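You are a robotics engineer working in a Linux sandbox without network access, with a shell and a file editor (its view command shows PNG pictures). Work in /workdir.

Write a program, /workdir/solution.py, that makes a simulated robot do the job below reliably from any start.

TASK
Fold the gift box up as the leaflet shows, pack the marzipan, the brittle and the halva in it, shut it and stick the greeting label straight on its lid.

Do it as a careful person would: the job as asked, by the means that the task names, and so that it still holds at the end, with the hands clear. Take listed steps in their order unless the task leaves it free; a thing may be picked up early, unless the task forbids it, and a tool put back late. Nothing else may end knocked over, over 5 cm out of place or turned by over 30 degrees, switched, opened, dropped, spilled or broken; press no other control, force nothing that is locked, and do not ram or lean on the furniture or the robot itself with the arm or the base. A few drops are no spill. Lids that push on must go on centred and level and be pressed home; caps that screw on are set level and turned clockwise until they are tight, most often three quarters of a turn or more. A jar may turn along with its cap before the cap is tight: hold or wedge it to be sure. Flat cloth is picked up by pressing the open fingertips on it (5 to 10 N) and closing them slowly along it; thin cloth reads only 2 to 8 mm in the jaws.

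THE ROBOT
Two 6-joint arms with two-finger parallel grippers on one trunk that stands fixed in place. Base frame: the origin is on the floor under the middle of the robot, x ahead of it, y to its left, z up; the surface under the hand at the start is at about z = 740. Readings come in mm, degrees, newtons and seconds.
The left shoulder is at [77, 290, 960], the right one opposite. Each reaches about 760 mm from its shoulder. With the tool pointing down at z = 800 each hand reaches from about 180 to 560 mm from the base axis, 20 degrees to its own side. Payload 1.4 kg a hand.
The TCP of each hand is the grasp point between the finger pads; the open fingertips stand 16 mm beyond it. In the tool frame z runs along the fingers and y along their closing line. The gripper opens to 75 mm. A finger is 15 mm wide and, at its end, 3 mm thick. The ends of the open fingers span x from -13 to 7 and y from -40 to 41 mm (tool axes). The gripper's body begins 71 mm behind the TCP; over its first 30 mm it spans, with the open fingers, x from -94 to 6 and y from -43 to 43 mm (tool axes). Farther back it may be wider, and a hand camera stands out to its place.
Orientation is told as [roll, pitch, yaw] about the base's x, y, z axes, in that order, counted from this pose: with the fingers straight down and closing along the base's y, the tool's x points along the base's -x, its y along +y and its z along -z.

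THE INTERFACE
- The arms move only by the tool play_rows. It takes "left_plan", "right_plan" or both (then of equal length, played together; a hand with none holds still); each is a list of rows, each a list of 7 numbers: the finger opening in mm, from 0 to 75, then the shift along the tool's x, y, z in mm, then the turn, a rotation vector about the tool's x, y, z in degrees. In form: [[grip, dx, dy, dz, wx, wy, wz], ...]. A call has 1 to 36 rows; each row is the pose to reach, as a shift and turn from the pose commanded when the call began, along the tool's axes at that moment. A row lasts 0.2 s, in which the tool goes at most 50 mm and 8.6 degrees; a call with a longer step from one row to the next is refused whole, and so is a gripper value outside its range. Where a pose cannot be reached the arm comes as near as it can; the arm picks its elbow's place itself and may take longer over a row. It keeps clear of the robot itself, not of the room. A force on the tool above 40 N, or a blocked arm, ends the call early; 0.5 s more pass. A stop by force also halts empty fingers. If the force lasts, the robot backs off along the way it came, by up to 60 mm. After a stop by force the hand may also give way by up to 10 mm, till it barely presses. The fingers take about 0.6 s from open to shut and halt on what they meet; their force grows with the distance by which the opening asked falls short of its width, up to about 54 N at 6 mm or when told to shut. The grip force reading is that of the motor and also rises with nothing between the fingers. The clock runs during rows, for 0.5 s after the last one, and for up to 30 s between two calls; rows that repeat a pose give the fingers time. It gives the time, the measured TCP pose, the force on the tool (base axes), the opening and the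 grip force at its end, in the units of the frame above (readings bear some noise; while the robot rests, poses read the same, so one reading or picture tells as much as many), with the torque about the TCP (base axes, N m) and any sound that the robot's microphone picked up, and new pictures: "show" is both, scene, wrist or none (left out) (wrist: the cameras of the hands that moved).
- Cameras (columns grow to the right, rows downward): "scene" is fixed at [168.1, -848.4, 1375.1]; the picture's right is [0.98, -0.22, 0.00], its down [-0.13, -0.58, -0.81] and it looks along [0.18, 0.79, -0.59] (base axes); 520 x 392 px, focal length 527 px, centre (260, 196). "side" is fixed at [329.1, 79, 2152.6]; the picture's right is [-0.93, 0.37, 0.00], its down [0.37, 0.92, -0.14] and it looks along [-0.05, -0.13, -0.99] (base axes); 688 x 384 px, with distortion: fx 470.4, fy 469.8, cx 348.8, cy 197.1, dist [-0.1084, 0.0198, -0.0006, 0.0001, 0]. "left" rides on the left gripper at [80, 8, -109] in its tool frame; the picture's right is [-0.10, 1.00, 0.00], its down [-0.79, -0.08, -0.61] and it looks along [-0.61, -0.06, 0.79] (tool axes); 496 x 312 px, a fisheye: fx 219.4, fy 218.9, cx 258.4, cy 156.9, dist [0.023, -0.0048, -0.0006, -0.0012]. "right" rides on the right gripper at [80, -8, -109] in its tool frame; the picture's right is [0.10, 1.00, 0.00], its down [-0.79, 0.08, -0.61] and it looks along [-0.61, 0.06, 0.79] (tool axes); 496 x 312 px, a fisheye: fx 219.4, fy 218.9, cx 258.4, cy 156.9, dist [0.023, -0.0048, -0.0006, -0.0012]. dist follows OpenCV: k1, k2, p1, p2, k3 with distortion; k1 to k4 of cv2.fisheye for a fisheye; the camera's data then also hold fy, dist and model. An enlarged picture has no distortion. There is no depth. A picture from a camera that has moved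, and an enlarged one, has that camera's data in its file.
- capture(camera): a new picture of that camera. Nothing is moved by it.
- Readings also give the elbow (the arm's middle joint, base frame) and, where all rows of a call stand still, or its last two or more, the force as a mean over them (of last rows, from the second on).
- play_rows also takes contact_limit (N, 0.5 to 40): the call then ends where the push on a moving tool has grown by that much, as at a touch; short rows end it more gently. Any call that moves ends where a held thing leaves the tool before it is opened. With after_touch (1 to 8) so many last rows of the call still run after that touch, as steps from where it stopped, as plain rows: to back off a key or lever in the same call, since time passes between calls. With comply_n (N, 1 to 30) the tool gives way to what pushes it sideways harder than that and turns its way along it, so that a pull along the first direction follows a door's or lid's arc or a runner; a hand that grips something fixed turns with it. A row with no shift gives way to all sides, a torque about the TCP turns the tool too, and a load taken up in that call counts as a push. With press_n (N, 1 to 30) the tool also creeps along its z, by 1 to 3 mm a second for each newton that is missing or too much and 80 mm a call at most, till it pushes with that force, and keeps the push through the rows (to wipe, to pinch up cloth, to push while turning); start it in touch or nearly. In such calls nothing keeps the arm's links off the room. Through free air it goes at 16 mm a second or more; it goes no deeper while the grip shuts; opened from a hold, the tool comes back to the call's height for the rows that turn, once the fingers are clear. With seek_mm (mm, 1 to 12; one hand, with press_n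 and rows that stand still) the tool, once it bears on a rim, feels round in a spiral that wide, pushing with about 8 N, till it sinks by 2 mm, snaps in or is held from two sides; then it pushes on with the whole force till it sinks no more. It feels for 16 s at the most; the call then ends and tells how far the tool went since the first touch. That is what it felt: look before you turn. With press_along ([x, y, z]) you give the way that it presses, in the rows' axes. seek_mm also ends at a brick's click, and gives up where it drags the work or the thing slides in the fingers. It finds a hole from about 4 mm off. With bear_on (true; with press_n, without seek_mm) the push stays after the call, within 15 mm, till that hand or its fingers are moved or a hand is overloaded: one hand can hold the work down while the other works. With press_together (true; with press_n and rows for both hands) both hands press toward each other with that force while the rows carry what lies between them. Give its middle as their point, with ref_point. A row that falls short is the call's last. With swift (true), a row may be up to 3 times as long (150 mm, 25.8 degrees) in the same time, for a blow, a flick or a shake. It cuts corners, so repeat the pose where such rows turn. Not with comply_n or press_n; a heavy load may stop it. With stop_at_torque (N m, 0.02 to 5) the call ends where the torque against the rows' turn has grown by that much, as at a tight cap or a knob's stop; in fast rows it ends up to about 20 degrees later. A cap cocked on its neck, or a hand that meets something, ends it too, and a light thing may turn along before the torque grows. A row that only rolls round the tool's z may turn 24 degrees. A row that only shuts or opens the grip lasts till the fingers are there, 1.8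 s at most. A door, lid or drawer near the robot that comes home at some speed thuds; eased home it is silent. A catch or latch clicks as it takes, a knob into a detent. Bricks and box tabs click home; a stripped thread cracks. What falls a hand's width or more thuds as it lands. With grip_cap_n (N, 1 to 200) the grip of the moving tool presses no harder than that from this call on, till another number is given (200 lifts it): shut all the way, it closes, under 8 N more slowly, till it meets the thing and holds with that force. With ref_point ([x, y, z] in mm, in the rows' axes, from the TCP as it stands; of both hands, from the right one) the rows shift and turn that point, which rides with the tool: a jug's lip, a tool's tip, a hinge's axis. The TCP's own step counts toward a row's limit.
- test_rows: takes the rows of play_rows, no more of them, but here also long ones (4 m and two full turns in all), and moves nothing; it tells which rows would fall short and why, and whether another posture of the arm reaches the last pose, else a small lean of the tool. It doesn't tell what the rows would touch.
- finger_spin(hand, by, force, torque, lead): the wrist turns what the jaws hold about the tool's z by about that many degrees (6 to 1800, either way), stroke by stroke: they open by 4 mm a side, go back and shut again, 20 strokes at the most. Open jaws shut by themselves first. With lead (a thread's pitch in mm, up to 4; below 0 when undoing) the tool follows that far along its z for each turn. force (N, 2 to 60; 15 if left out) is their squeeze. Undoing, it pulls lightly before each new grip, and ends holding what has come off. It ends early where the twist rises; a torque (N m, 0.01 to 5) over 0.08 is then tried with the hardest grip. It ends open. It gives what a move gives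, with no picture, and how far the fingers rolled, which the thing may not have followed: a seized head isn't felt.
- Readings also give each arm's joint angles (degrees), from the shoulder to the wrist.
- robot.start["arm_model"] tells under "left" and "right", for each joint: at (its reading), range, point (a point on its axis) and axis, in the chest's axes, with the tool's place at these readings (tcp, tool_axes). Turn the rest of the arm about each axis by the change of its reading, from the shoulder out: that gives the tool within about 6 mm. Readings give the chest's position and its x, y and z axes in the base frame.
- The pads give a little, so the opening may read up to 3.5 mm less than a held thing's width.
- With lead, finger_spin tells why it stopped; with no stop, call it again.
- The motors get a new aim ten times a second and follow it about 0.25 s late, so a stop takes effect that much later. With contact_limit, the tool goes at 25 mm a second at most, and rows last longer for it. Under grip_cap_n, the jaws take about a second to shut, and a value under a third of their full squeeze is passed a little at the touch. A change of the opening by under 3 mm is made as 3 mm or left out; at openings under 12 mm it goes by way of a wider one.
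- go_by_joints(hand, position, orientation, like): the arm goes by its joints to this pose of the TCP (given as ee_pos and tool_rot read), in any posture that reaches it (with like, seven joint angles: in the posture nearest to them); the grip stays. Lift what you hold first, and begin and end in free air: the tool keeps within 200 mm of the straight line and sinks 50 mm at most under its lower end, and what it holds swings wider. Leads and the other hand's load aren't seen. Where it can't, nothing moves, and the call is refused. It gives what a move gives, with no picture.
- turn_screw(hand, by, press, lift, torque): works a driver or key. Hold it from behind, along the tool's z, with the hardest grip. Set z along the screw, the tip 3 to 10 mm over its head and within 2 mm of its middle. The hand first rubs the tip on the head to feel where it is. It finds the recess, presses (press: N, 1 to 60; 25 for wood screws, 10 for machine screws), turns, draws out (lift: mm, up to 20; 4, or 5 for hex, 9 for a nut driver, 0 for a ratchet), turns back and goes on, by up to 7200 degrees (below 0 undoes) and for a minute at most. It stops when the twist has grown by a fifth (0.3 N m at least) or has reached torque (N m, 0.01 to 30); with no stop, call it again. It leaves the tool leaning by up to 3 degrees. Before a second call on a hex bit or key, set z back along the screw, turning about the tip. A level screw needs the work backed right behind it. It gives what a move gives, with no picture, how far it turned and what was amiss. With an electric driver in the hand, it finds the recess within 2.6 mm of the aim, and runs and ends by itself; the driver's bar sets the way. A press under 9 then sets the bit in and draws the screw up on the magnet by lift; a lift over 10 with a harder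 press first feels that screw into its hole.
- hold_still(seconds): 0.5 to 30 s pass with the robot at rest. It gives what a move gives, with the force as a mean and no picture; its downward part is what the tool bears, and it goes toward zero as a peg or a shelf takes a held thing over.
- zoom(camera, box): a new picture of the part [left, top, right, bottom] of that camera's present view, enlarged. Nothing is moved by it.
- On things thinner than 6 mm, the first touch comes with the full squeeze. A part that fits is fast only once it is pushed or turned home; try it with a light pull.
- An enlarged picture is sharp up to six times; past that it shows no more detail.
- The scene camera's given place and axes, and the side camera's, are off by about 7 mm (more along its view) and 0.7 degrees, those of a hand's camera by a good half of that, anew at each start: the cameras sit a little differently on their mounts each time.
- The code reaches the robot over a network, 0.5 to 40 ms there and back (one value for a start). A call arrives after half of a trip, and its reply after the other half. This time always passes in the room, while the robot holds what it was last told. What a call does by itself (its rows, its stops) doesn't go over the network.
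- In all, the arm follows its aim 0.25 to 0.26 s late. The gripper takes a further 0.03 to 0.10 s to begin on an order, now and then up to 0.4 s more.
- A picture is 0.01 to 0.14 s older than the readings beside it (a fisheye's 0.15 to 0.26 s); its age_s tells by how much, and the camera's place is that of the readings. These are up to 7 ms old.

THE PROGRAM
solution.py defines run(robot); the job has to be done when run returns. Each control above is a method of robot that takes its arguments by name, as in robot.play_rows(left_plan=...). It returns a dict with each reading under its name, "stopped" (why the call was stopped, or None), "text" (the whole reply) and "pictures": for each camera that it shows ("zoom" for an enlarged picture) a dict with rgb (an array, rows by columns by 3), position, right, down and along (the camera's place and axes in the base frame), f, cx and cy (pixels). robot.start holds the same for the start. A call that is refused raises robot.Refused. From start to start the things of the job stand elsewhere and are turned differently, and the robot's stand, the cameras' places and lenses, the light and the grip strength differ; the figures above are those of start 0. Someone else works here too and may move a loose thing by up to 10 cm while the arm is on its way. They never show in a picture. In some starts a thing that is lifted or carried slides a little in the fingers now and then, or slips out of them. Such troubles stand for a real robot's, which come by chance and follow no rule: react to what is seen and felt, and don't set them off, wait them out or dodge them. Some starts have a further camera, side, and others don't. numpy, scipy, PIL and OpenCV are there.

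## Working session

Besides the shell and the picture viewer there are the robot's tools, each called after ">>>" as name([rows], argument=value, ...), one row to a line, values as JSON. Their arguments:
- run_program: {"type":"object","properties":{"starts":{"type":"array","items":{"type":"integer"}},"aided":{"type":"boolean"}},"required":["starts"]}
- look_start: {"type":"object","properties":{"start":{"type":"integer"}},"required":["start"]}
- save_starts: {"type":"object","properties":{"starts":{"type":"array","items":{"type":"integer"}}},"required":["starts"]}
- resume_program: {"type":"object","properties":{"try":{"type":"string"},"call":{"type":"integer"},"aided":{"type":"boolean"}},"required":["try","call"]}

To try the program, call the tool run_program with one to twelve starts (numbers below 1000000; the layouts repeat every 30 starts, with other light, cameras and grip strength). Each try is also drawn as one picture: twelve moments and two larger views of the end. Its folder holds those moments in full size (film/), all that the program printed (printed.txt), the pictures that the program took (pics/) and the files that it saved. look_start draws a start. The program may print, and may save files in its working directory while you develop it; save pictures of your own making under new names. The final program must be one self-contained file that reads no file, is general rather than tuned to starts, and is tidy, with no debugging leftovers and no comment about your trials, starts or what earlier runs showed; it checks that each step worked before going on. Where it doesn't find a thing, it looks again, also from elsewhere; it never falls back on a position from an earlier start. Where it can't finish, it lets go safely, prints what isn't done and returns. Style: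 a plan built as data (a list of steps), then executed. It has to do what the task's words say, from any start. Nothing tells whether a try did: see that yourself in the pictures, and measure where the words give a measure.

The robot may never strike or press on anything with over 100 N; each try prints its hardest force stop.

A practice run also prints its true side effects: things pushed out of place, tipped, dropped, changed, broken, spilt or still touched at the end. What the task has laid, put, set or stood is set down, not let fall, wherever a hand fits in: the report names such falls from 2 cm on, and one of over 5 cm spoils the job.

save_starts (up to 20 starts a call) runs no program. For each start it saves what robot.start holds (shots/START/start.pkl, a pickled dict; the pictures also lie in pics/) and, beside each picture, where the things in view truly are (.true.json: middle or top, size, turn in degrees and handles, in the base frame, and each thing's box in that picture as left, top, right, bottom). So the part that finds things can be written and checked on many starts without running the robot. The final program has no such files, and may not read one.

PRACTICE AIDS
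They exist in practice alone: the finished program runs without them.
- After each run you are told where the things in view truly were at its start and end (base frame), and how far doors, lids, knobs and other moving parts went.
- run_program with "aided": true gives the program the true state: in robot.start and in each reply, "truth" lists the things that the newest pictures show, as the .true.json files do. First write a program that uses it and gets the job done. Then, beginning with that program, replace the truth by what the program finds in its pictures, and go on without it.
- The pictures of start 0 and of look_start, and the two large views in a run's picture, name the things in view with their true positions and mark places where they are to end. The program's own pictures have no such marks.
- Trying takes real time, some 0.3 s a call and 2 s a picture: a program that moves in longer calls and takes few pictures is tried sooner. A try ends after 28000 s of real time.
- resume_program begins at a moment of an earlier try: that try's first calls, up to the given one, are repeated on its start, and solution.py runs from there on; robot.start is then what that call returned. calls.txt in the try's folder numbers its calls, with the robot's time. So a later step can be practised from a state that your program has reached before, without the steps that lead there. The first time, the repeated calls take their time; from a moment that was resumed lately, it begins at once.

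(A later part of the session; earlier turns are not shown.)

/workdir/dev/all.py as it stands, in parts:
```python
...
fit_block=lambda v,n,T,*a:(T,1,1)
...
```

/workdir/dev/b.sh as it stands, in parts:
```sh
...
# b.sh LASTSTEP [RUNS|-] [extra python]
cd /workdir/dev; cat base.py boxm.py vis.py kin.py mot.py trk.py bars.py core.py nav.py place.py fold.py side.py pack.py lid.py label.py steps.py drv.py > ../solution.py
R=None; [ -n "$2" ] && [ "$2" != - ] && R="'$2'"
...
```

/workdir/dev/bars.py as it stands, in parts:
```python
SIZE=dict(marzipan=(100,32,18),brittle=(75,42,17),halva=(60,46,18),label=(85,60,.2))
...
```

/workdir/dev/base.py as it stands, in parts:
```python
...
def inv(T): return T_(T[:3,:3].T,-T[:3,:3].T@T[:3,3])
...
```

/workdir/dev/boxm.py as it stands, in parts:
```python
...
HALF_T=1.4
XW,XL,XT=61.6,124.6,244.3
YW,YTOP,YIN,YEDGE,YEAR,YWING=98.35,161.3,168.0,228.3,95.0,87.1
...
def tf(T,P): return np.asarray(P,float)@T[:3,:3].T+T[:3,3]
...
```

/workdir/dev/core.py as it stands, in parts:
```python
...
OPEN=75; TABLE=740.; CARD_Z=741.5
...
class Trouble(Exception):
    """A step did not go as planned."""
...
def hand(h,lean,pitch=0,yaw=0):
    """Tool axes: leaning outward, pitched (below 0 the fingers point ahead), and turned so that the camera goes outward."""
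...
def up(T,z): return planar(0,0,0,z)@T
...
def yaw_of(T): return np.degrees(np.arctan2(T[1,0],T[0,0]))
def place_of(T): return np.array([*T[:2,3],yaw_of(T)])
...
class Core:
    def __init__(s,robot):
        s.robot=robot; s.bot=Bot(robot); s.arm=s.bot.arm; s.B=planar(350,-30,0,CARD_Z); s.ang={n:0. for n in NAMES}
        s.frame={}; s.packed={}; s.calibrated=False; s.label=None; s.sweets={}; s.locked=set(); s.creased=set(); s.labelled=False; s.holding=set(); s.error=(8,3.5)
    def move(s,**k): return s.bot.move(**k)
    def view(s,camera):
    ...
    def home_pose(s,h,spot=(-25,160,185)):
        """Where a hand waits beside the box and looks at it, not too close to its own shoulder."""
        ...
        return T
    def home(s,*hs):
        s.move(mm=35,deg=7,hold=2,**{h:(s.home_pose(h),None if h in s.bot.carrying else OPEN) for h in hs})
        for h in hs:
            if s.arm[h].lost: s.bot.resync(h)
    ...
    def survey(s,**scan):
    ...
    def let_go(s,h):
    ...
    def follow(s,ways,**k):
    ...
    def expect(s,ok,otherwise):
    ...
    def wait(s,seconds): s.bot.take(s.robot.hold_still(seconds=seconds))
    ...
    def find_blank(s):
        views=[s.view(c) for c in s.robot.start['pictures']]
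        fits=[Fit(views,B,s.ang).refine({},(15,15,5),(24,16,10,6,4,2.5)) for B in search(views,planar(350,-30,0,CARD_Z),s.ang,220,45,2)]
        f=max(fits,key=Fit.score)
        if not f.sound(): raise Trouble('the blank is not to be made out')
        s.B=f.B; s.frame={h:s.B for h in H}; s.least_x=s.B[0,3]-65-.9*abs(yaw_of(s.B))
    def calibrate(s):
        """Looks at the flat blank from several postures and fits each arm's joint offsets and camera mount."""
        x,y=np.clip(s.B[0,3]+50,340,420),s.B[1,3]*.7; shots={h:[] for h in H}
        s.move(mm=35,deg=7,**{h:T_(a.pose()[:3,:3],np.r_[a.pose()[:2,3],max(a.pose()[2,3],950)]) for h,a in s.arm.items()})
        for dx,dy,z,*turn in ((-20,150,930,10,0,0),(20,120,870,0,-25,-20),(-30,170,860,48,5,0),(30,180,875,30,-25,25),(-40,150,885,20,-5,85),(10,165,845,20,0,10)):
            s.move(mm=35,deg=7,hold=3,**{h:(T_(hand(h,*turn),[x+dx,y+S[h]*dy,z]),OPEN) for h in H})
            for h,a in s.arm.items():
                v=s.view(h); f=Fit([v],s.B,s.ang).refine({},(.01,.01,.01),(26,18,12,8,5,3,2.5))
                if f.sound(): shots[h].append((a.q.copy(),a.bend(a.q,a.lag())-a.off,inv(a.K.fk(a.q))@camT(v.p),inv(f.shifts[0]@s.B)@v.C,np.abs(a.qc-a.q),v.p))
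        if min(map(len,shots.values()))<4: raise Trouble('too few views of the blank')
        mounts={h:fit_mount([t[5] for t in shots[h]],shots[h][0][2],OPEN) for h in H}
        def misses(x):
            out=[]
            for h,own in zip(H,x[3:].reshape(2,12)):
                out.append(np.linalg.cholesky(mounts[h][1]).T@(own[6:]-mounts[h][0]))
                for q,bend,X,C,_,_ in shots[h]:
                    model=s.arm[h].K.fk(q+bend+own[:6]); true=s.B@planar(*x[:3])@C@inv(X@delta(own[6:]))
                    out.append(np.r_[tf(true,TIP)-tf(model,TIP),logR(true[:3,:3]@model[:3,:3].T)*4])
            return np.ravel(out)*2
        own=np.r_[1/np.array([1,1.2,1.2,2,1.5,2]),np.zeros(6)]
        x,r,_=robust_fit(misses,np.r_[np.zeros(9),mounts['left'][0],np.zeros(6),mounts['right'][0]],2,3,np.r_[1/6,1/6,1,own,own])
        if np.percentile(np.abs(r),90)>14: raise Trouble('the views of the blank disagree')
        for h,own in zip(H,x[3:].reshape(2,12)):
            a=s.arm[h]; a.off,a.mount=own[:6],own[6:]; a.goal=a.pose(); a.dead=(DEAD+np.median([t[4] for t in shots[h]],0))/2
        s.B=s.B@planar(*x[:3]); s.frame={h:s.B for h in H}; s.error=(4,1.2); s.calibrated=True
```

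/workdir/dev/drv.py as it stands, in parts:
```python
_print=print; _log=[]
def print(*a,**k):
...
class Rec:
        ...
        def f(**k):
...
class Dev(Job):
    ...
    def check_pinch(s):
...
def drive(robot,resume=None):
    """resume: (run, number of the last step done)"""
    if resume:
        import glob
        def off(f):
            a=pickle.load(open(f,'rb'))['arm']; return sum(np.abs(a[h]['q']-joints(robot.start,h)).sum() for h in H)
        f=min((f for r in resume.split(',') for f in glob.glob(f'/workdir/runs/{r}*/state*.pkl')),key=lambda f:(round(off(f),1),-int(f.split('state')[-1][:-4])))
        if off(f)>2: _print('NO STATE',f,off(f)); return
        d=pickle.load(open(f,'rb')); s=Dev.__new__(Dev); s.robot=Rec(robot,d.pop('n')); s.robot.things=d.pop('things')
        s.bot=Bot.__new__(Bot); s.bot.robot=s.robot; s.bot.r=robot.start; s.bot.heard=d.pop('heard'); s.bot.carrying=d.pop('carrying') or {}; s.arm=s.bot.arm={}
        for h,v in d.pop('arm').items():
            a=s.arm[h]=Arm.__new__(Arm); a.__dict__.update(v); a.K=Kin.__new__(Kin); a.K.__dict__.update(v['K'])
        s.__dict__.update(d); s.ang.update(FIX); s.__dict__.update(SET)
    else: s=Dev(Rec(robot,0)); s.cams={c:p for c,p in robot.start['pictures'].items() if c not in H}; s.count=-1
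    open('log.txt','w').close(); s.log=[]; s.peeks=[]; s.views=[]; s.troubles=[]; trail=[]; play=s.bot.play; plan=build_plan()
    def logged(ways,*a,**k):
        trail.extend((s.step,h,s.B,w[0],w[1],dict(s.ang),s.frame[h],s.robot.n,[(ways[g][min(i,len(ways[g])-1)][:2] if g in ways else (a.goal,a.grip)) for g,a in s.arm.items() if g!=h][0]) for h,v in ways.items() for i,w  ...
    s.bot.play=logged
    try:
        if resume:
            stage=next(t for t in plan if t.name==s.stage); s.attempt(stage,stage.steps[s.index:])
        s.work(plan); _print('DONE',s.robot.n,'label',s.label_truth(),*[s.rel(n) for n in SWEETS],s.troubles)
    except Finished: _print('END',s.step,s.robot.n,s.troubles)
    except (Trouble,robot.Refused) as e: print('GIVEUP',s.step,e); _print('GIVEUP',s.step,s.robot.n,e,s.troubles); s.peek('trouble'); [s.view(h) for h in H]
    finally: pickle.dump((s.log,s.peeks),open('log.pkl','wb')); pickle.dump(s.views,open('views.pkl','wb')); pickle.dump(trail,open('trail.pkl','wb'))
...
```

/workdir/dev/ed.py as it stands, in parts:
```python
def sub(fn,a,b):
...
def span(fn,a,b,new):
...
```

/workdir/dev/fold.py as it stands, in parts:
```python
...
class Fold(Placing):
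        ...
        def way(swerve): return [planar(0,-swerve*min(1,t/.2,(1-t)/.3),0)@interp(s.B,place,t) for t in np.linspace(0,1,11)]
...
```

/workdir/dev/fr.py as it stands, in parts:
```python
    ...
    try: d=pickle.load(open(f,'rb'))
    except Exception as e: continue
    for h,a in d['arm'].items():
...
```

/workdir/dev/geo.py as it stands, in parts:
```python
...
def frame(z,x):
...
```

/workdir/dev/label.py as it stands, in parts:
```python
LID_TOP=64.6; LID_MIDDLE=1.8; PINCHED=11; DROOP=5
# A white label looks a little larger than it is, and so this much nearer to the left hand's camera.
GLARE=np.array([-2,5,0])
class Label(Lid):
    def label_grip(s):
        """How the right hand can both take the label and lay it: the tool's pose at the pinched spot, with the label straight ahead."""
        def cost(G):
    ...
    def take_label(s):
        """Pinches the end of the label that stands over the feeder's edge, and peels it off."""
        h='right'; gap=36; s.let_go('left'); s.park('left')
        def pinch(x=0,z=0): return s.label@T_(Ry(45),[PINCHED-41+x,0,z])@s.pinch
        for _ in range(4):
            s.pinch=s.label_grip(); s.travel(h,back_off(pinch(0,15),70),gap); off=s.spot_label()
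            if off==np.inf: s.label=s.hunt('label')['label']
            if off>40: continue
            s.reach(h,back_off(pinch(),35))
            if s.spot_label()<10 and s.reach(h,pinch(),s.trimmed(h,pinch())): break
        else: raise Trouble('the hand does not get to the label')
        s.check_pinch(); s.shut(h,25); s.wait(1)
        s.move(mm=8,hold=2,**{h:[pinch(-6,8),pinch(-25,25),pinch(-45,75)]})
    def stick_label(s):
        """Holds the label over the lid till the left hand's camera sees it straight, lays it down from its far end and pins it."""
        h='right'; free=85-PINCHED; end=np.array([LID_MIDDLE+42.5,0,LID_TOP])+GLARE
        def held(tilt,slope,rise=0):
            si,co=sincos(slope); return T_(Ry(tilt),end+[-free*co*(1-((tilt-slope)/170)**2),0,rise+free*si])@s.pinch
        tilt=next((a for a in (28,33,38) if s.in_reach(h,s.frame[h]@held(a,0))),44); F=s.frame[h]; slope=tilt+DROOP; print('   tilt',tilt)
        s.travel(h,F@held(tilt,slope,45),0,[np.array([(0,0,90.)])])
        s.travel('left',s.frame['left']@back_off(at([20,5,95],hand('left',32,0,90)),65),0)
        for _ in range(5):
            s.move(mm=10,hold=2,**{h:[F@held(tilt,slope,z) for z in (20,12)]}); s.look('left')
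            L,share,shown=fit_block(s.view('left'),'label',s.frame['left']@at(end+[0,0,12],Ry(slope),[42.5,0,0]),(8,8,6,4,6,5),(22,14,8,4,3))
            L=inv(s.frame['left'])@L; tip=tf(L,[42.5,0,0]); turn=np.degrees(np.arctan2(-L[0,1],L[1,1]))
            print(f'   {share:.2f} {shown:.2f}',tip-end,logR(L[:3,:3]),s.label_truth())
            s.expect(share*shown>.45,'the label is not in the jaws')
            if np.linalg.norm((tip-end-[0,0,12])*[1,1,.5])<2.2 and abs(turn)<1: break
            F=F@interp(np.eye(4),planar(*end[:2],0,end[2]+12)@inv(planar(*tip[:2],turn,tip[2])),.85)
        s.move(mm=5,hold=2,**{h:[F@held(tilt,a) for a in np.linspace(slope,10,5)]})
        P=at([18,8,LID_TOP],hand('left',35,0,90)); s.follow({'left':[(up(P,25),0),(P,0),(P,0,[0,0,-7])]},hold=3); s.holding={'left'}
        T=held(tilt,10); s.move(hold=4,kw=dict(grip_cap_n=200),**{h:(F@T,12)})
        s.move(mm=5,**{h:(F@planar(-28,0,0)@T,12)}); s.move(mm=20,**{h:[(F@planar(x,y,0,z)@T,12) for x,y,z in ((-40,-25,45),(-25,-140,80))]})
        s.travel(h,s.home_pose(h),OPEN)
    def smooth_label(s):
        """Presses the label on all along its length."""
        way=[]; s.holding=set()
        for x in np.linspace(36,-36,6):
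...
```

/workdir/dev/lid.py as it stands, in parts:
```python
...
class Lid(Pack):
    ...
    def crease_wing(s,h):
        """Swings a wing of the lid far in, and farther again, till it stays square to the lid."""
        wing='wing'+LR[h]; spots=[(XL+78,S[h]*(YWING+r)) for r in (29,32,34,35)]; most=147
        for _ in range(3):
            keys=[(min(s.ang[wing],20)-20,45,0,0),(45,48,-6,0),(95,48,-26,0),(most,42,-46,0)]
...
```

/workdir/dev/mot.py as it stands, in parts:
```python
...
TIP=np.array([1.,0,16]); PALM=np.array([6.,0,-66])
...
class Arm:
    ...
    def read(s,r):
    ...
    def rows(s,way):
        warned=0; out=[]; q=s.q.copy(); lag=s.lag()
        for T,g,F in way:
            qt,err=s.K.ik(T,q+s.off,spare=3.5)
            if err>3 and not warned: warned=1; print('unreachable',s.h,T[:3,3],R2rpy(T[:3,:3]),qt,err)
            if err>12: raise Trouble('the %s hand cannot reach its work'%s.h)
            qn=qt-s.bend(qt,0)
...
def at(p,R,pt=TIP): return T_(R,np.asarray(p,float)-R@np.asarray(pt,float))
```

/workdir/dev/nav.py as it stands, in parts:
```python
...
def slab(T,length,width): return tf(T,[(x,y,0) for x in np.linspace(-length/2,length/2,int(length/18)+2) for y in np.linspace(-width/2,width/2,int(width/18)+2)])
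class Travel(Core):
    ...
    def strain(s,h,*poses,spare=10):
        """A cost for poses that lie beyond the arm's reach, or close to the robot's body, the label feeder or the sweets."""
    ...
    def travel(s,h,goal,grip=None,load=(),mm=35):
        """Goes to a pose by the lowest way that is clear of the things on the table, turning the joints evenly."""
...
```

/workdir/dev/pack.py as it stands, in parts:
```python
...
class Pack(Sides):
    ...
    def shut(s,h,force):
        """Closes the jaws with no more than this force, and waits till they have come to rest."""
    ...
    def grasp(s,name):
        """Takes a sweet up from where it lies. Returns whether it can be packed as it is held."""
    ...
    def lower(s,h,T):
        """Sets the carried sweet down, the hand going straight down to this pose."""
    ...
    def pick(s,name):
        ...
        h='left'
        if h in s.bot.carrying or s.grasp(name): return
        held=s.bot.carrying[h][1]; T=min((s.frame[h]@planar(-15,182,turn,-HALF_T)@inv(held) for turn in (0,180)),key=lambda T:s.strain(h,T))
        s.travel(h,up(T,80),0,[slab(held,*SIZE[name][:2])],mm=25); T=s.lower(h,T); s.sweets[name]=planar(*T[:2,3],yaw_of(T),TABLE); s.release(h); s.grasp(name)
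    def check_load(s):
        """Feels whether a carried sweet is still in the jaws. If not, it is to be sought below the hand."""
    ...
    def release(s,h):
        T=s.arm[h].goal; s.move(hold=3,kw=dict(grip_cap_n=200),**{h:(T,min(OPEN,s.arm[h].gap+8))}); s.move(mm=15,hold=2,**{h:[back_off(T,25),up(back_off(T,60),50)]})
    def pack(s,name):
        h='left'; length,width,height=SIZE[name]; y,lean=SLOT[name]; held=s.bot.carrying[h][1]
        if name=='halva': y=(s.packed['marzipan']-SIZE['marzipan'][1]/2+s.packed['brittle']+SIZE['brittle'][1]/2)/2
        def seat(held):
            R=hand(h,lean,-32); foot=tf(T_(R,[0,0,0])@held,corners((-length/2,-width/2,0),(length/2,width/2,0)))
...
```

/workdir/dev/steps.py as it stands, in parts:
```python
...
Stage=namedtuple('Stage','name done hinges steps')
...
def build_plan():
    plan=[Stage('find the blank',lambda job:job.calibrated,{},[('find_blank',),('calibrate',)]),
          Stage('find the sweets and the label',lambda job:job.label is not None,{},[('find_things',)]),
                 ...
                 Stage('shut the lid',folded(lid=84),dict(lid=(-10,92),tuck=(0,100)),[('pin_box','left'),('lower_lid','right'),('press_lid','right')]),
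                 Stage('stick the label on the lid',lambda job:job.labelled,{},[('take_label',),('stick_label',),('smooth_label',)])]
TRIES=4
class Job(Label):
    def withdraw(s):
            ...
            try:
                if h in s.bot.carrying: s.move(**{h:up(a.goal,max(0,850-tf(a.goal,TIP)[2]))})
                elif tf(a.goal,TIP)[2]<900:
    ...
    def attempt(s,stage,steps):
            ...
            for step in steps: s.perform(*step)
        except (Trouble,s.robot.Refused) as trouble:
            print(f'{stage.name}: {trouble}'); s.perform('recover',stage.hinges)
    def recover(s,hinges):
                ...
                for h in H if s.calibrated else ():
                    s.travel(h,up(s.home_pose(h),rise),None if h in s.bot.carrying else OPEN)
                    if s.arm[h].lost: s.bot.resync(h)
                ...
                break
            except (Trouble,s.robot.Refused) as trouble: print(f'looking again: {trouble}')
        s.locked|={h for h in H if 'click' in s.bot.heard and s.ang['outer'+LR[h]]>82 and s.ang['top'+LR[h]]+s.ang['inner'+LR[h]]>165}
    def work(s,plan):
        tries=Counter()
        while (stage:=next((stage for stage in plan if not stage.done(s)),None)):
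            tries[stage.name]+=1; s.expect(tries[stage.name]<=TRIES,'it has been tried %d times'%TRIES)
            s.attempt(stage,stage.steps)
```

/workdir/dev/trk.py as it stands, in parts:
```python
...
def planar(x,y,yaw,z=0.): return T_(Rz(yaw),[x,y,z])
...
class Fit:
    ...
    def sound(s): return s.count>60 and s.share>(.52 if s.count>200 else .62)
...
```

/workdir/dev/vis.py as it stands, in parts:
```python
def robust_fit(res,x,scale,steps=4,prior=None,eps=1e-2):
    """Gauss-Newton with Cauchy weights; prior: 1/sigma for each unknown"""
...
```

```bash
cd /workdir; python3 --version; for m in black yapf autopep8 pyflakes ruff pycodestyle; do python3 -c "import $m" 2>/dev/null && echo have $m; done; cat dev/boxm.py dev/kin.py dev/trk.py dev/bars.py
```

```text
Python 3.13.15
# ---- the blank, flat, in the box frame: x to the lid, y to the left, z up from the card's middle plane
HALF_T=1.4
XW,XL,XT=61.6,124.6,244.3
YW,YTOP,YIN,YEDGE,YEAR,YWING=98.35,161.3,168.0,228.3,95.0,87.1
def mir(pts,sx=1,sy=1):
    p=np.array(pts,float)*[sx,sy]
    return p if sx*sy>0 else p[::-1]
def sym(pts):
    p=np.array(pts,float); return np.vstack([p,(p*[1,-1])[::-1]])
EAR=[(64.5,95),(121.7,95),(119.4,127),(105.8,151.8),(68.5,151.8),(64.5,148)]
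WING=[(126.5,87.1),(237.2,87.1),(218.3,140.6),(178.3,140.6),(161.3,131.4),(146.3,119.7),(138.3,111.8),(132,103),(128,95)]
PANELS={}
def add(name,parent,piv,axis,poly):
    poly=np.array(poly,float)
    if np.sum(poly[:,0]*np.roll(poly[:,1],-1)-poly[:,1]*np.roll(poly[:,0],-1))<0: poly=poly[::-1]
    PANELS[name]=dict(parent=parent,piv=np.r_[piv,0.],axis=np.r_[axis,0.],poly=poly)
add('base',None,(0,0),(1,0),sym([(-XW,YW),(XW,YW)]))
add('front','base',(-XW,0),(0,1),sym([(-XW,YEAR),(-124,YEAR),(-124,10),(-117,7),(-114,2)]))
add('back','base',(XW,0),(0,-1),sym([(XW,YEAR),(XL,YEAR)]))
add('lid','back',(XL,0),(0,-1),sym([(XL,YWING),(XT,YWING)]))
add('tuck','lid',(XT,0),(0,-1),sym([(XT,82.5),(283,82.3),(291.5,78.6),(297.2,71.4),(300.6,62)]))
for s,n in ((1,'L'),(-1,'R')):
    add('outer'+n,'base',(0,s*YW),(s,0),mir([(-62.5,YW),(62.5,YW),(62.5,YTOP),(-62.5,YTOP)],1,s))
    add('top'+n,'outer'+n,(0,s*YTOP),(s,0),mir([(-58,YTOP),(58,YTOP),(58,YIN),(-58,YIN)],1,s))
    add('inner'+n,'top'+n,(0,s*YIN),(s,0),mir([(-58,YIN),(58,YIN),(55.3,228.3),(-55.3,228.3)],1,s))
    add('earF'+n,'front',(0,s*YEAR),(s,0),mir(EAR,-1,s))
    add('earB'+n,'back',(0,s*YEAR),(s,0),mir(EAR,1,s))
    add('wing'+n,'lid',(0,s*YWING),(s,0),mir(WING,1,s))
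def frames(ang):
    F={}
    for n,p in PANELS.items():
        if p['parent'] is None: F[n]=np.eye(4); continue
        R=rv(p['axis']*ang.get(n,0.))
        F[n]=F[p['parent']]@T_(R,p['piv']-R@p['piv'])
    return F
def tf(T,P): return np.asarray(P,float)@T[:3,:3].T+T[:3,3]
def flat_outline(step=4.):
    pts,nrm=[],[]
    polys=[p['poly'].astype(np.float32) for p in PANELS.values()]
    for poly in polys:
        for a,b in zip(poly,np.roll(poly,-1,0)):
            L=np.linalg.norm(b-a)
            if L<6: continue
            d=(b-a)/L; n=np.array([d[1],-d[0]])
            for s in np.linspace(2.5,L-2.5,max(1,int(L/step))):
                q=a+d*s
                if abs(q[1])>227 and 19<abs(q[0])<45: continue
                if all(cv2.pointPolygonTest(o,tuple(float(v) for v in q+n*k),False)<0 for o in polys for k in (1,7)):
                    pts.append(q); nrm.append(n)
    z=np.zeros((len(pts),1))
    return np.hstack([pts,z]),np.hstack([nrm,z])
def sample(img,u):
    u=(u-.5).astype(np.float32)
    return cv2.remap(img,u[...,0],u[...,1],cv2.INTER_LINEAR,borderMode=cv2.BORDER_CONSTANT,borderValue=np.nan)
def delta(x): return T_(rv(x[3:6]),x[:3])
def draw_box(img,p,B,ang,C=None,scale=1,col=(255,0,255)):
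    F=frames(ang)
    for n,q in PANELS.items():
        poly=q['poly']; pts=np.vstack([np.linspace(a,b,6) for a,b in zip(poly,np.roll(poly,-1,0))])
        u=project(p,tf(B@F[n],np.c_[pts,np.full(len(pts),HALF_T)]),C)*scale-.5
        cv2.polylines(img,[(u*16).astype(np.int32)],True,col,1,cv2.LINE_AA,4)
    return img
JOINTS=(0,1,3,4,5,6)
class Kin:
    def __init__(s,m,chest=960.):
        s.at=np.array(m['at'])[list(JOINTS)]; s.rng=np.array(m['range'])[list(JOINTS)]
        s.pt=np.array(m['point'])[list(JOINTS)]+[0,0,chest]; s.ax=np.array(m['axis'])[list(JOINTS)]
        s.ax/=np.linalg.norm(s.ax,axis=1)[:,None]
        u,_,v=np.linalg.svd(np.array(m['tool_axes']).T)
        s.T0=T_(u@v,np.array(m['tcp'])+[0,0,chest])
    def chain(s,q):
        T=np.eye(4); pts=[]; axs=[]
        for p,a,d in zip(s.pt,s.ax,np.radians(q-s.at)):
            pts.append(T[:3,:3]@p+T[:3,3]); axs.append(T[:3,:3]@a)
            R=cv2.Rodrigues(a*d)[0]; T=T@T_(R,p-R@p)
        return T@s.T0,np.array(pts),np.array(axs)
    def fk(s,q): return s.chain(q)[0]
    def jac(s,q):
        T,p,a=s.chain(q)
        return T,np.vstack([np.radians(np.cross(a,T[:3,3]-p)).T,a.T])
    def ik(s,G,q,n=30,spare=0):
        """The joints for a pose, and what is missed (mm, degrees). At the end of its reach the tool tilts rather than falls short."""
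        q=np.array(q,float); w=np.array([1,1,1,.6,.6,.6]); low,high=s.rng[:,0]+spare*np.array([1,1,6,1,1,1]),s.rng[:,1]-spare
        for _ in range(n):
            T,J=s.jac(q); e=np.r_[G[:3,3]-T[:3,3],np.degrees(cv2.Rodrigues(G[:3,:3]@T[:3,:3].T)[0][:,0])]; J=J*w[:,None]
            for _ in range(3):
                d=np.linalg.solve(J.T@J+.02*np.eye(6),J.T@(e*w)); stuck=((q<=low)&(d<0))|((q>=high)&(d>0))
                if not stuck.any(): break
                J[:,stuck]=0
            q=np.clip(q+d*min(1,12/max(1e-9,np.abs(d).max())),low,high)
            if np.abs(d).max()<.005: break
        return q,np.linalg.norm(e[:3])+np.linalg.norm(e[3:])/4
def joints(r,h): return np.array(r[h+'_joint angles'])[list(JOINTS)]
NAMES=list(PANELS)
HULL={n:cv2.convexHull(p['poly'].astype(np.float32),clockwise=False)[:,0].astype(float) for n,p in PANELS.items()}
def half_planes(poly):
    d=np.roll(poly,-1,0)-poly; n=np.c_[d[:,1],-d[:,0]]/np.linalg.norm(d,axis=1)[:,None]
    return n,(n*poly).sum(1)
SIDES={n:half_planes(p) for n,p in HULL.items()}
def outside(name,P):
    n,c=SIDES[name]; return (P[...,:2]@n.T-c).max(-1)
def rims(step=3.):
    rows=[]
    for k,(name,p) in enumerate(PANELS.items()):
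        for a,b in zip(p['poly'],np.roll(p['poly'],-1,0)):
            L=np.linalg.norm(b-a)
            if L<6: continue
            d=(b-a)/L; n=np.array([d[1],-d[0]])
            for t in np.linspace(2.5,L-2.5,max(1,int(L/step))):
                q=a+d*t
                if abs(q[1])>227 and 19<abs(q[0])<45: continue
                joint=[max(k,j) for j,o in enumerate(NAMES) if (PANELS[o]['parent']==name or p['parent']==o) and outside(o,q+n)<0]
                rows.append([*q,0,*n,0,k,joint[0] if joint else -1])
    rows=np.array(rows); return rows[:,:3],rows[:,3:6],rows[:,6].astype(int),rows[:,7].astype(int)
RIM,RIM_OUT,RIM_PANEL,RIM_HINGE=rims()
OUTLINES=[np.vstack([np.linspace([*a,0],[*b,0],int(np.linalg.norm(b-a)/25)+1,False) for a,b in zip(p['poly'],np.roll(p['poly'],-1,0))]) for p in PANELS.values()]
def stack(B,ang):
    F=frames(ang); return B@np.array([F[n] for n in NAMES])
def carry(F,P,k): return np.einsum('nij,nj->ni',F[k,:3,:3],P)+F[k,:3,3]
def first_hit(F,eye,P,own):
    """how far along each ray from the eye through P (1 at P) it first meets a panel other than its own"""
    best=np.full(len(P),np.inf)
    for k,name in enumerate(NAMES):
        o=(eye-F[k,:3,3])@F[k,:3,:3]; d=(P-eye)@F[k,:3,:3]
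        t=(np.sign(o[2])*HALF_T-o[2])/np.where(np.abs(d[:,2])<1e-9,1e-9,d[:,2])
        best=np.where((t>0)&(t<best)&(own!=k)&(outside(name,o+t[:,None]*d)<0),t,best)
    return best
def corners(a,b): return np.array(np.meshgrid(*zip(a,b))).reshape(3,-1).T.astype(float)
def hand_parts(gap):
    plate=np.array([(6,0,16),(-5,0,16),(6,3.5,16),(6,8,-12),(-35,0,-15),(6,24,-50),(-55,0,-30),(6,0,-66)])
    root=np.array([(6,0,-30),(-55,0,-30),(-94,0,-43),(-94,0,-66),(6,24,-66),(6,24,-50),(-94,8,-66)])
    fingers=[(part+[0,gap/2,0])*[1,s,1] for part in (plate,root) for s in (1,-1)]
    return fingers+[corners((-94,-43,-90),(6,43,-66)),corners((-76,-32,-260),(-12,32,-90)),corners((76,-20,-135),(104,20,-107))]
def hand_mask(p,C,hands):
    mask=np.zeros(p['rgb'].shape[:2],np.uint8)
    for T,gap,own in hands:
        for part in hand_parts(gap)[:5 if own else 7]:
            P=tf(T,np.vstack([part,(part[:,None]+part[None]).reshape(-1,3)/2])); d=P-C[:3,3]
            P=P[d@C[:3,2]>.1*np.linalg.norm(d,axis=1)]
            if len(P)>2:
                hull=cv2.convexHull(project(p,P,C).astype(np.int32)); cv2.fillConvexPoly(mask,hull,1); cv2.polylines(mask,[hull],True,1,7 if own else 17)
    return mask
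class View:
    """A picture, prepared for finding the card in it. error: spread of the camera's place about pivot (mm, degrees)."""
    def __init__(s,p,C,hands=(),pivot=None,error=(4,1.2)):
        s.p,s.C,s.eye=p,C,C[:3,3]
        s.pivot=T_(np.eye(3),s.eye if pivot is None else pivot); s.error=np.repeat(error,3).astype(float)
        a=s.smooth=cv2.GaussianBlur(p["rgb"].astype(np.float32),(0,0),.8)
        s.green=np.log((a[...,1]+6)/(a[...,0]+6)); s.diff=a[...,1]-a[...,0]; s.light=np.log(a[...,1]+10)
        rows,cols=np.indices(a.shape[:2])
        s.free=1.-hand_mask(p,C,hands).astype(np.float32)
        s.grey=cv2.erode(hand_mask(p,C,[hand for hand in hands if hand[2]]),np.ones((15,15)))>0
        if p.get('model')=='fisheye': s.free[np.hypot(cols-p['cx'],rows-p['cy'])>236]=0
        s.evidence=cv2.resize(np.clip(s.green/.2,-1,1)*s.free,None,fx=.5,fy=.5,interpolation=cv2.INTER_AREA)
    def px(s,P): return project(s.p,P,s.C)
    def shift(s,x): return s.pivot@delta(x)@inv(s.pivot)
    def edges(s,F,ang):
        """The rim points that should show: place on the panel, panel, pixel, outward normal, and whether card lies beyond."""
        fold=np.array([ang.get(n,0.) for n in NAMES]+[0])[RIM_HINGE]
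        use=(RIM_HINGE<0)|(fold>30)
        k,N,fold,cut=RIM_PANEL[use],RIM_OUT[use],fold[use],RIM_HINGE[use]<0
        above=np.einsum('nj,nj->n',s.eye-F[k,:3,3],F[k,:3,2]); side=np.sign(above)
        L=RIM[use]+side[:,None]*[0,0,HALF_T]-N*(np.where(side>0,1.1,-.5)*HALF_T*np.tan(np.radians(np.minimum(fold,140))/2))[:,None]
        P=carry(F,L,k); u=s.px(P); far=np.linalg.norm(P-s.eye,axis=1)
        t=s.px(carry(F,L+np.cross([0,0,1],N),k))-u; n=np.c_[t[:,1],-t[:,0]]/(np.linalg.norm(t,axis=1)[:,None]+1e-9)
        scale=((s.px(carry(F,L+N,k))-u)*n).sum(1); n*=np.sign(scale)[:,None]; scale=np.abs(scale)
        band=((s.px(carry(F,L-side[:,None]*[0,0,2*HALF_T],k))-u)*n).sum(1)
        ok=(scale>.12)&(np.abs(above)>.12*far)&((P-s.eye)@s.C[:3,2]>.2*far)&(sample(s.free,u[:,None])[:,0]>.99)&((1-first_hit(F,s.eye,P,k))*far<2.5)
        beyond=first_hit(F,s.eye,carry(F,L+N*(3/np.maximum(scale,.3))[:,None],k),k)
        card=np.isfinite(beyond)&~(cut&(band>1.2))
        ok&=~(card&cut&((beyond-1)*far<6))
        return L[ok],k[ok],u[ok],n[ok],card[ok]
    def response(s,u,n,card,reach):
        """How much each place along the normals looks like the card's edge."""
        t=np.arange(-reach-2,reach+2.1,.5); pts=u[:,None]+t[None,:,None]*n[:,None]
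        g,l,free,d=(sample(m,pts) for m in (s.green,s.light,s.free,s.diff))
        colour=np.clip((g[:,:-8]-.08)/.1,0,1)*np.clip((g[:,:-8]-np.minimum(g[:,6:-2],g[:,8:])-.06)/.12,0,1)
        colour*=np.clip((d[:,2:-6]-d[:,6:-2])/np.maximum(d[:,:-8],3),0,None)
        shade=np.clip((np.minimum(g[:,:-8],g[:,8:])-.08)/.1,0,1)*np.abs(l[:,2:-6]-l[:,6:-2])*2.5
        return t[4:-4],np.nan_to_num(np.where(card[:,None],np.maximum(colour,shade),colour)*free[:,:-8]*free[:,8:])
    def score(s,F,ang,reach=2):
        """Rim points that lie on an edge count for the model, the others against it."""
        L,k,u,n,card=s.edges(F,ang)
        if len(u)==0: return 0.
        t,r=s.response(u,n,card,reach)
        return float(((np.minimum(r/.4,1)*np.exp(-.5*(t/reach)**2)).max(1)-np.where(card,.2,.4)).sum())
    def cover(s,F):
        """How much green the model covers in the picture, less what else it covers."""
        mask=np.zeros(s.evidence.shape,np.uint8)
        for panel,outline in zip(F,OUTLINES): cv2.fillPoly(mask,[(s.px(tf(panel,outline))*4).astype(np.int32)],1,cv2.LINE_8,3)
        return float(s.evidence[mask>0].sum())
def planar(x,y,yaw,z=0.): return T_(Rz(yaw),[x,y,z])
def side_angles(outer,angle,fold):
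    """The three hinges of a side flap, with its outer wall at an angle and the rest folded over by 0 to 90."""
    top=np.interp(fold,(0,65,90),(0,25,90))
    return {outer:angle,'top'+outer[-1]:top,'inner'+outer[-1]:2*fold-top}
class Fit:
    """The box's pose and hinge angles, and for each view the shift by which that camera sees it displaced."""
    def __init__(s,views,B,ang):
        s.views,s.B,s.ang=views,B,dict(ang); s.shifts=[np.eye(4)]*len(views); s.errors=np.zeros((len(views),6))
        s.count=0; s.share=0.; s.sigma={}; s.seen={}
    def score(s): return sum(v.score(E@stack(s.B,s.ang),s.ang) for v,E in zip(s.views,s.shifts))
    def scan(s,name,low,high):
        """Tries a hinge over its range and keeps the angle that the pictures bear out best."""
        tries=[{name:a} for a in np.arange(low,high+1,3.)]
        if name.startswith('outer'): tries=[side_angles(name,a,fold) for a in np.arange(low,high+1,6.) for fold in (0,4,8,12,17,23,30,42,54,66,78,90)]
        def merit(tried):
            F=stack(s.B,s.ang|tried)
            if carry(F,RIM,RIM_PANEL)[:,2].min()<s.B[2,3]-15: return -1e6-abs(tried[name]-s.ang[name])
            return sum(v.score(E@F,s.ang|tried,3)+.1*v.cover(E@F) for v,E in zip(s.views,s.shifts))-.06*abs(tried[name]-s.ang[name])
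        s.ang.update(max(tries,key=merit))
    def refine(s,spread,moved=(10,10,3),reaches=(14,8,5,3,2.5)):
        """Moves the model onto the edges in view. spread: how far off each hinge may be; moved: likewise the box."""
        free=list(spread); m=3+6*len(s.views); B,ang=s.B,s.ang
        x=np.r_[np.zeros(3),s.errors.ravel(),np.zeros(len(free))]
        prior=1/np.concatenate([moved,*[v.error for v in s.views],[spread[n] for n in free]])
        def state(x): return B@planar(*x[:3]),{**ang,**{n:ang.get(n,0.)+d for n,d in zip(free,x[m:])}},[v.shift(e) for v,e in zip(s.views,x[3:m].reshape(-1,6))]
        for reach in reaches:
            s.B,s.ang,s.shifts=state(x); F=stack(s.B,s.ang); found=[]; tally=[]
            for v,E in zip(s.views,s.shifts):
                L,k,u,n,card=v.edges(E@F,s.ang); off=top=np.zeros(0)
                if len(u):
                    t,r=v.response(u,n,card,reach); off,top=peak(r*np.exp(-.5*(t/reach)**2),t)
                ok=top>.12; found.append((L[ok],k[ok],(u+off[:,None]*n)[ok],n[ok],np.where(card,.6,1)[ok]))
                tally.append(np.c_[k,card,ok&(np.abs(off)<1.3)])
            if sum(len(f[0]) for f in found)<20: return s
            def misses(x):
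                B,ang,shifts=state(x); F=stack(B,ang)
                return np.concatenate([((v.px(carry(E@F,L,k))-goal)*n).sum(1)*w for v,E,(L,k,goal,n,w) in zip(s.views,shifts,found)])
            x,_,A=robust_fit(misses,x,max(.6,reach/4),2,prior*2)
        s.B,s.ang,s.shifts=state(x); s.errors=x[3:m].reshape(-1,6); k,card,good=np.vstack(tally).T
        s.count=int(good.sum()); s.share=good[card==0].sum()/max(1,(card==0).sum())
        s.sigma=dict(zip(free,2*np.sqrt(np.diag(np.linalg.inv(A)))[m:])); s.seen={n:int(good[k==j].sum()) for j,n in enumerate(NAMES)}
        return s
    def sound(s): return s.count>60 and s.share>(.52 if s.count>200 else .62)
def inner_points(step=22.):
    P,k=[],[]
    for j,name in enumerate(NAMES):
        low,high=HULL[name].min(0)+7,HULL[name].max(0)-7
        grid=np.array([(x,y,0) for x in np.linspace(low[0],high[0],int((high[0]-low[0])/step)+2) for y in np.linspace(low[1],high[1],int(max(0,high[1]-low[1])/step)+2)])
        grid=grid[outside(name,grid)<-5]; P.append(grid); k+=[j]*len(grid)
    return np.vstack(P),np.array(k)
INNER,INNER_PANEL=inner_points()
def search(views,B,ang,shift,turn,keep=4):
    """The poses within shift (mm) and turn (degrees) of B at which the model covers the most green, best first."""
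    F=stack(np.eye(4),ang); cut=np.flatnonzero(RIM_HINGE<0)[::5]
    inner=carry(F,INNER,INNER_PANEL); ring=carry(F,RIM[cut]+16*RIM_OUT[cut],RIM_PANEL[cut])
    steps=np.arange(-shift,shift+1,12.); grid=np.array([(x,y,0) for x in steps for y in steps]); turns=np.arange(-turn,turn+1,5.)
    total=np.zeros((len(turns),len(grid)))
    for v in views:
        clear=ring[np.isinf(first_hit(F,tf(inv(B),v.eye),ring,-1))]; P=np.vstack([inner,clear])
        weight=np.r_[np.ones(len(inner)),-.7*np.ones(len(clear))]; evidence=cv2.blur(np.clip(v.green/.2,-1,1)*v.free,(5,5))
        for j,a in enumerate(turns):
            W=tf(B@planar(0,0,a),P)+grid[:,None]; ahead=(W-v.eye)@v.C[:3,2]>10
            total[j]+=(np.nan_to_num(sample(evidence,v.px(W)))*ahead)@weight
    out=[]
    for _ in range(keep):
        j,i=np.unravel_index(np.argmax(total),total.shape); out.append(planar(*grid[i,:2],0)@B@planar(0,0,turns[j]))
        total[np.ix_(np.abs(turns-turns[j])<8,np.linalg.norm(grid-grid[i],axis=1)<20)]=-np.inf
    return out
SIZE=dict(marzipan=(100,32,18),brittle=(75,42,17),halva=(60,46,18),label=(85,60,.2))
SWEETS=('marzipan','brittle','halva')
BOARD_Z=748.; LABEL_Z=815.
def colour_of(v,name):
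    """How much each pixel looks like this thing, from 0 to 1."""
    r,g,b=np.log(v.smooth+6).transpose(2,0,1)
    if name=='label': return b/.8
    red,blue=(tint-np.median(tint[v.grey]) for tint in (r-g,b-g))
    fit=dict(halva=np.minimum(blue+red/4,(blue-red)/2)/.2-.35,marzipan=np.minimum(red+blue-.1,red-.05)/.3,brittle=np.minimum(red-blue-.47,.45-red-blue)/.35)[name]
    return np.clip(fit,0,1)*(v.smooth[...,1]<225)
def cuboid_edges(size):
    """Points on the edges of a block that stands on the origin, each with the normals of its two faces."""
    rows=[]; half=np.array(size)/2
    for along,a,b in (np.roll(np.eye(3),k,0) for k in range(3)):
        for n,m in ((a,b),(a,-b),(-a,b),(-a,-b)):
            rows+=[((n+m+t*along)*half+[0,0,half[2]],n,m,along) for t in np.linspace(-.85,.85,int(half@along/2))]
    return np.array(rows).transpose(1,0,2)
def fit_block(v,name,T,spread=(12,12,.01,.01,.01,10),reaches=(14,8,4,3)):
    """Moves a block onto its outline in the picture. Returns its pose, the share of the outline that fits, and the share in view."""
    P,A,B,D=cuboid_edges(SIZE[name]); colour=colour_of(v,name); x=np.zeros(6)
    for reach in reaches:
        G=T@delta(x); sight=tf(inv(G),v.eye)-P; rim=((sight*A).sum(1)>0)!=((sight*B).sum(1)>0)
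        u=v.px(tf(G,P)); n=(v.px(tf(G,P+D))-u)[:,::-1]*[1,-1]; n/=np.linalg.norm(n,axis=1)[:,None]+1e-9
        n*=np.sign(((v.px(tf(G,P+A+B))-u)*n).sum(1))[:,None]; use=rim&(sample(v.free,u[:,None])[:,0]>.99)
        if use.sum()<12: return G,0,0
        t=np.arange(-reach-3,reach+3.1,.5); line=u[use,None]+t[None,:,None]*n[use,None]; c,rgb=(np.nan_to_num(sample(m,line)) for m in (colour,v.smooth))
        step=np.linalg.norm(rgb[:,4:-8]-rgb[:,8:-4],axis=2); step/=np.linalg.norm(rgb[:,2:-10]+rgb[:,10:-2],axis=2)/2+20
        inside=np.clip(2*(np.max([c[:,:-12],c[:,2:-10],c[:,4:-8]],0)-c[:,12:]),0,1)
        off,top=peak(5*step*inside*np.exp(-.5*(t[6:-6]/reach)**2),t[6:-6]); goal=u[use]+off[:,None]*n[use]
        x,r,_=robust_fit(lambda x:((v.px(tf(T@delta(x),P[use]))-goal)*n[use]).sum(1)*(top>.15),x,max(.7,reach/4),2,2/np.array(spread))
    return T@delta(x),np.mean((top>.15)&(np.abs(r)<1.5)),use.sum()/rim.sum()
def place_block(v,colour,name,middle):
    """The pose near a patch of its colour at which a block's rim and near sides cover most of that colour, and its surroundings least."""
    P,A,B,_=cuboid_edges(SIZE[name]); top=A[:,2]+B[:,2]>0; P,out=P[top][::2],(A+B-[0,0,1])[top][::2]; height=np.array([0,0,SIZE[name][2]])
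    steps=np.arange(-1,1.01,.1)*SIZE[name][0]*.6; shifts=np.array([(x,y,0) for x in steps for y in steps]); best=(-np.inf,)
    for yaw in range(0,180,12):
        T=planar(*middle[:2],yaw,middle[2]); near=(out@tf(inv(T),v.eye)>30)[:,None]
        points=np.vstack([P-2*out,np.where(near,P-height/2,P-2*out),P+9*out-near*height])
        score=np.nan_to_num(sample(colour,v.px(tf(T,points)+shifts[:,None])))@np.repeat([1,1,-1],len(P))
        best=max(best,(score.max(),*(middle+shifts[np.argmax(score)])[:2],yaw))
    return planar(*best[1:],middle[2])
def find_block(v,name,z,x=(150,800),y=(-150,620)):
    """The likeliest pose of a sweet that lies at this height, and how well it fits."""
    length,width,height=SIZE[name]; grid=np.stack(np.meshgrid(np.arange(*x,2.),np.arange(*y,2.),z+height),-1)[:,:,0]
    ahead=(grid-v.eye)@v.C[:3,2]>.2*np.linalg.norm(grid-v.eye,axis=2); colour=colour_of(v,name)*v.free
    mask=(np.nan_to_num(sample(colour,v.px(grid)))*ahead>.45).astype(np.uint8); found=[(None,0)]
    for outline in cv2.findContours(cv2.morphologyEx(mask,cv2.MORPH_CLOSE,np.ones((9,9))),cv2.RETR_EXTERNAL,cv2.CHAIN_APPROX_SIMPLE)[0]:
        centre,(a,b),_=cv2.minAreaRect(outline*2)
        if .1<a*b/length/width<3.5:
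            T=place_block(v,cv2.blur(colour,(3,3)),name,np.array([centre[0]+x[0],centre[1]+y[0],z]))
            T,share,shown=fit_block(v,name,T,(12,12,.01,.01,.01,10),(10,6,4,3)); found.append((T,share*shown*min(1,360/np.linalg.norm(T[:3,3]-v.eye))**1.5))
    return max(found,key=lambda f:f[1])
def find_label(v):
    """The likeliest pose of the bright label on its dark feeder, and how well it fits."""
    x,y=np.meshgrid(np.arange(150,800,4.),np.arange(-720,0,4.)); grid=np.stack([x,y,0*x+LABEL_Z],-1); u=v.px(grid)
    shown=((grid-v.eye)@v.C[:3,2]>.2*np.linalg.norm(grid-v.eye,axis=2))&(sample(v.free,u)>.9); shown=shown.astype(np.float32)
    light=np.nan_to_num(sample(np.log(v.smooth.mean(2)+10),u))*shown; a,b=np.meshgrid(*[np.arange(-124,125,4.)]*2); best=(-1,)
    def mean(image,mask): return cv2.filter2D(image,-1,(mask/mask.sum()).astype(np.float32),borderType=cv2.BORDER_CONSTANT)
    for yaw in range(-60,61,10):
        si,co=sincos(yaw); along,across=co*a+si*b,np.abs(co*b-si*a)
        label=(np.abs(along)<39)&(across<27); feeder=(along>-14)&(along<92)&(across<53)&((along>47)|(across>34))
        seen=[mean(shown,m)+1e-3 for m in (label,feeder)]; level=[mean(light,m)/n for m,n in zip((label,feeder),seen)]
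        rough=[np.sqrt(np.maximum(0,mean(light**2,m)/n-l**2)) for m,n,l in zip((label,feeder),seen,level)]
        score=(level[0]-level[1]-rough[0]-rough[1])*seen[0]*seen[1]; k=np.argmax(score)
        best=max(best,(score.flat[k],x.flat[k],y.flat[k],yaw))
    T,share,shown=fit_block(v,'label',planar(*best[1:],LABEL_Z),reaches=(8,5,3,3))
    return T,share*shown*np.clip(best[0]/.15,0,1)
```

```bash
cd /workdir; python3 - <<'E'
exec(open('/workdir/dev/ed.py').read())
# the label stays in the jaws through a recovery
sub('core.py',"s.labelled=False;","s.peeled=s.laid=s.labelled=False;")
sub('core.py',"    def home(s,*hs):","    def laden(s,h): return h in s.bot.carrying or h=='right' and s.peeled\n    def home(s,*hs):")
sub('core.py',"(s.home_pose(h),None if h in s.bot.carrying else OPEN)","(s.home_pose(h),None if s.laden(h) else OPEN)")
sub('steps.py',"None if h in s.bot.carrying else OPEN","None if s.laden(h) else OPEN")
sub('steps.py',"if h in s.bot.carrying: s.move(**{h:up(a.goal,max(0,850-tf(a.goal,TIP)[2]))})","if s.laden(h): s.move(**{h:up(a.goal,max(0,(850 if h=='left' else 900)-tf(a.goal,TIP)[2]))})")
sub('steps.py',"""Stage('stick the label on the lid',lambda job:job.labelled,{},[('take_label',),('stick_label',),('smooth_label',)])]""",
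 """Stage('lay the label on the lid',lambda job:job.laid,{},[('take_label',),('stick_label',)]),
                 Stage('press the label on',lambda job:job.labelled,{},[('smooth_label',),('check_label',)])]""")
sub('label.py',"        h='right'; gap=36; s.let_go('left')","        if s.peeled: return\n        h='right'; gap=36; s.let_go('left')")
sub('label.py',"s.check_pinch(); s.shut(h,25); s.wait(1)","s.check_pinch(); s.shut(h,25); s.wait(1); s.peeled=True")
sub('label.py',"            s.expect(share*shown>.45,'the label is not in the jaws')\n","""            s.peeled=share*shown>.45; s.expect(s.peeled,'the label is not in the jaws')
            if bias is None: bias=np.array([0,1,1])*np.clip((tip-end-[0,0,10.5])@DEPTH_DOUBT,-5,5)
            tip-=bias
""")
sub('label.py',"slope=tilt+DROOP;","slope=tilt+DROOP; bias=None;")
sub('label.py',"GLARE=np.array([-2,5,0])\n","GLARE=np.array([-2,5,0])\n# The share of the label's first offset, along x, y and z, that is put down to that camera misjudging its distance.\nDEPTH_DOUBT=np.array([0,.29,.37])\n")
sub('label.py',"T=held(tilt,10); s.move(hold=4","s.peeled,s.laid=False,True; T=held(tilt,10); s.move(hold=4")
span('label.py',"        way=[]; s.holding=set()",None,'''        h='left'; way=[]
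        for x in np.linspace(36,-36,6):
            P=at([LID_MIDDLE+x,0,LID_TOP],hand(h,20,0,90)); way+=[(up(P,14),0),(P,0),(P,0,[0,0,-8]),(P,0,[0,0,-8]),(P,0),(up(P,14),0),(up(P,14),0)]
        if h not in s.holding: s.travel(h,s.frame[h]@up(way[0][0],10),0)
        s.holding=set(); s.follow({h:[(up(inv(s.frame[h])@s.arm[h].goal,14),0)]*2+way+[(up(P,60),0)]})
    def check_label(s):
        """Looks whether the label lies straight in the middle of the lid."""
        s.survey(); meant=s.frame['left']@planar(LID_MIDDLE,0,0,LID_TOP)
        L,share,shown=fit_block(s.view('left'),'label',meant,reaches=(22,14,8,4,3)); x,y,turn=place_of(inv(meant)@L)
        s.expect(share*shown>.45,'the label is not to be seen on the lid'); s.labelled=True
        print(f'The label lies {np.hypot(x,y):.0f} mm from the middle of the lid and is turned by {abs(turn):.0f} degrees.')
''')
sub('lid.py',"most=147\n        for _ in range(3):","most=147\n        for _ in range(4):")
# a sweet that has slipped into the box is left there
sub('pack.py',"            if off>40: continue\n","""            x,y,_=tf(inv(s.B),s.sweets[name][:3,3])
            if abs(x)<XW and abs(y)<YW: s.packed[name]=y; del s.sweets[name]; return True
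            if off>40: continue
""")
span('pack.py',"        if h in s.bot.carrying or s.grasp(name): return","    def check_load",'''        if h not in s.bot.carrying and not s.grasp(name): s.lay_aside(h); s.grasp(name)
    def lay_aside(s,h):
        """Sets the carried sweet down on the table beside the box."""
        name,held=s.bot.carrying[h]; T=min((s.frame[h]@planar(-15,182,turn,-HALF_T)@inv(held) for turn in (0,180)),key=lambda T:s.strain(h,T))
        s.travel(h,up(T,80),0,[slab(held,*SIZE[name][:2])],mm=25); T=s.lower(h,T); s.sweets[name]=planar(*T[:2,3],yaw_of(T),TABLE); s.release(h)
''')
sub('pack.py',"    def pack(s,name):\n","    def pack(s,name):\n        \"\"\"Sets the carried sweet down in its place in the box.\"\"\"\n        if name in s.packed: return\n")
sub('steps.py',"        except (Trouble,s.robot.Refused) as trouble:\n            print(f'{stage.name}","        except SETBACKS+(s.robot.Refused,) as trouble:\n            print(f'{stage.name}")
sub('steps.py',"except (Trouble,s.robot.Refused) as trouble: print(f'looking","except SETBACKS+(s.robot.Refused,) as trouble: print(f'looking")
sub('steps.py',"TRIES=4\n","TRIES=4\n# Besides a step's own checks: what fitting a model to a useless picture may end in.\nSETBACKS=(Trouble,ArithmeticError,ValueError,LookupError,cv2.error)\n")
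span('steps.py',"    def work(s,plan):",None,'''    def work(s,plan):
        """Carries out the first stage that is not done, over and over. Returns the stages that are left undone."""
        tries=Counter()
        while (undone:=[stage for stage in plan if not stage.done(s)]) and tries[undone[0].name]<TRIES:
            tries[undone[0].name]+=1; s.attempt(undone[0],undone[0].steps)
        return undone
    def give_up(s):
        """Sets down what is still carried and draws the hands back."""
        s.attempt(Stage('let go',None,{},[]),[('lay_aside',h) for h in s.bot.carrying]+[('withdraw',)])
''')
sub('drv.py',"s.work(plan); _print('DONE',","left=s.work(plan); _print('GIVEUP '+left[0].name if left else 'DONE',")
sub('drv.py',"    except (Trouble,robot.Refused) as e:","    except Exception as e:")
sub('drv.py',"s.__dict__.update(d);","s.peeled=s.laid=False; s.__dict__.update(d);")
sub('mot.py',"warned=0; out=[]","out=[]")
sub('mot.py',"if err>3 and not warned: warned=1; print(","if err>3 and T is way[-1][0]: print(")
sub('trk.py',"; s.sigma={}; s.seen={}","")
span('trk.py',"        s.sigma=dict(","        return s\n    def sound","")
sub('trk.py',"x,_,A=robust_fit(misses","x,_,_=robust_fit(misses")
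sub('core.py',"'find_blank'" if 0 else "if not f.sound(): raise Trouble('the blank is not to be made out')","s.expect(f.sound(),'the blank is not to be made out')")
sub('core.py',"if min(map(len,shots.values()))<4: raise Trouble('too few views of the blank')","s.expect(min(map(len,shots.values()))>3,'too few views of the blank')")
sub('core.py',"if np.percentile(np.abs(r),90)>14: raise Trouble('the views of the blank disagree')","s.expect(np.percentile(np.abs(r),90)<14,'the views of the blank disagree')")
E
grep -n "s.sigma\|\.seen\b" dev/*.py | grep -v "^dev/e[0-9]" | cut -c1-120; cat dev/dryrun.sh | head -30
```

```text
dev/core.py:47:        s.seen(hs,f)
#!/bin/sh
cd /workdir; OMP_NUM_THREADS=1 BL=2 EL=2 python3 dev/all.py ${2:-end} "$1"
```

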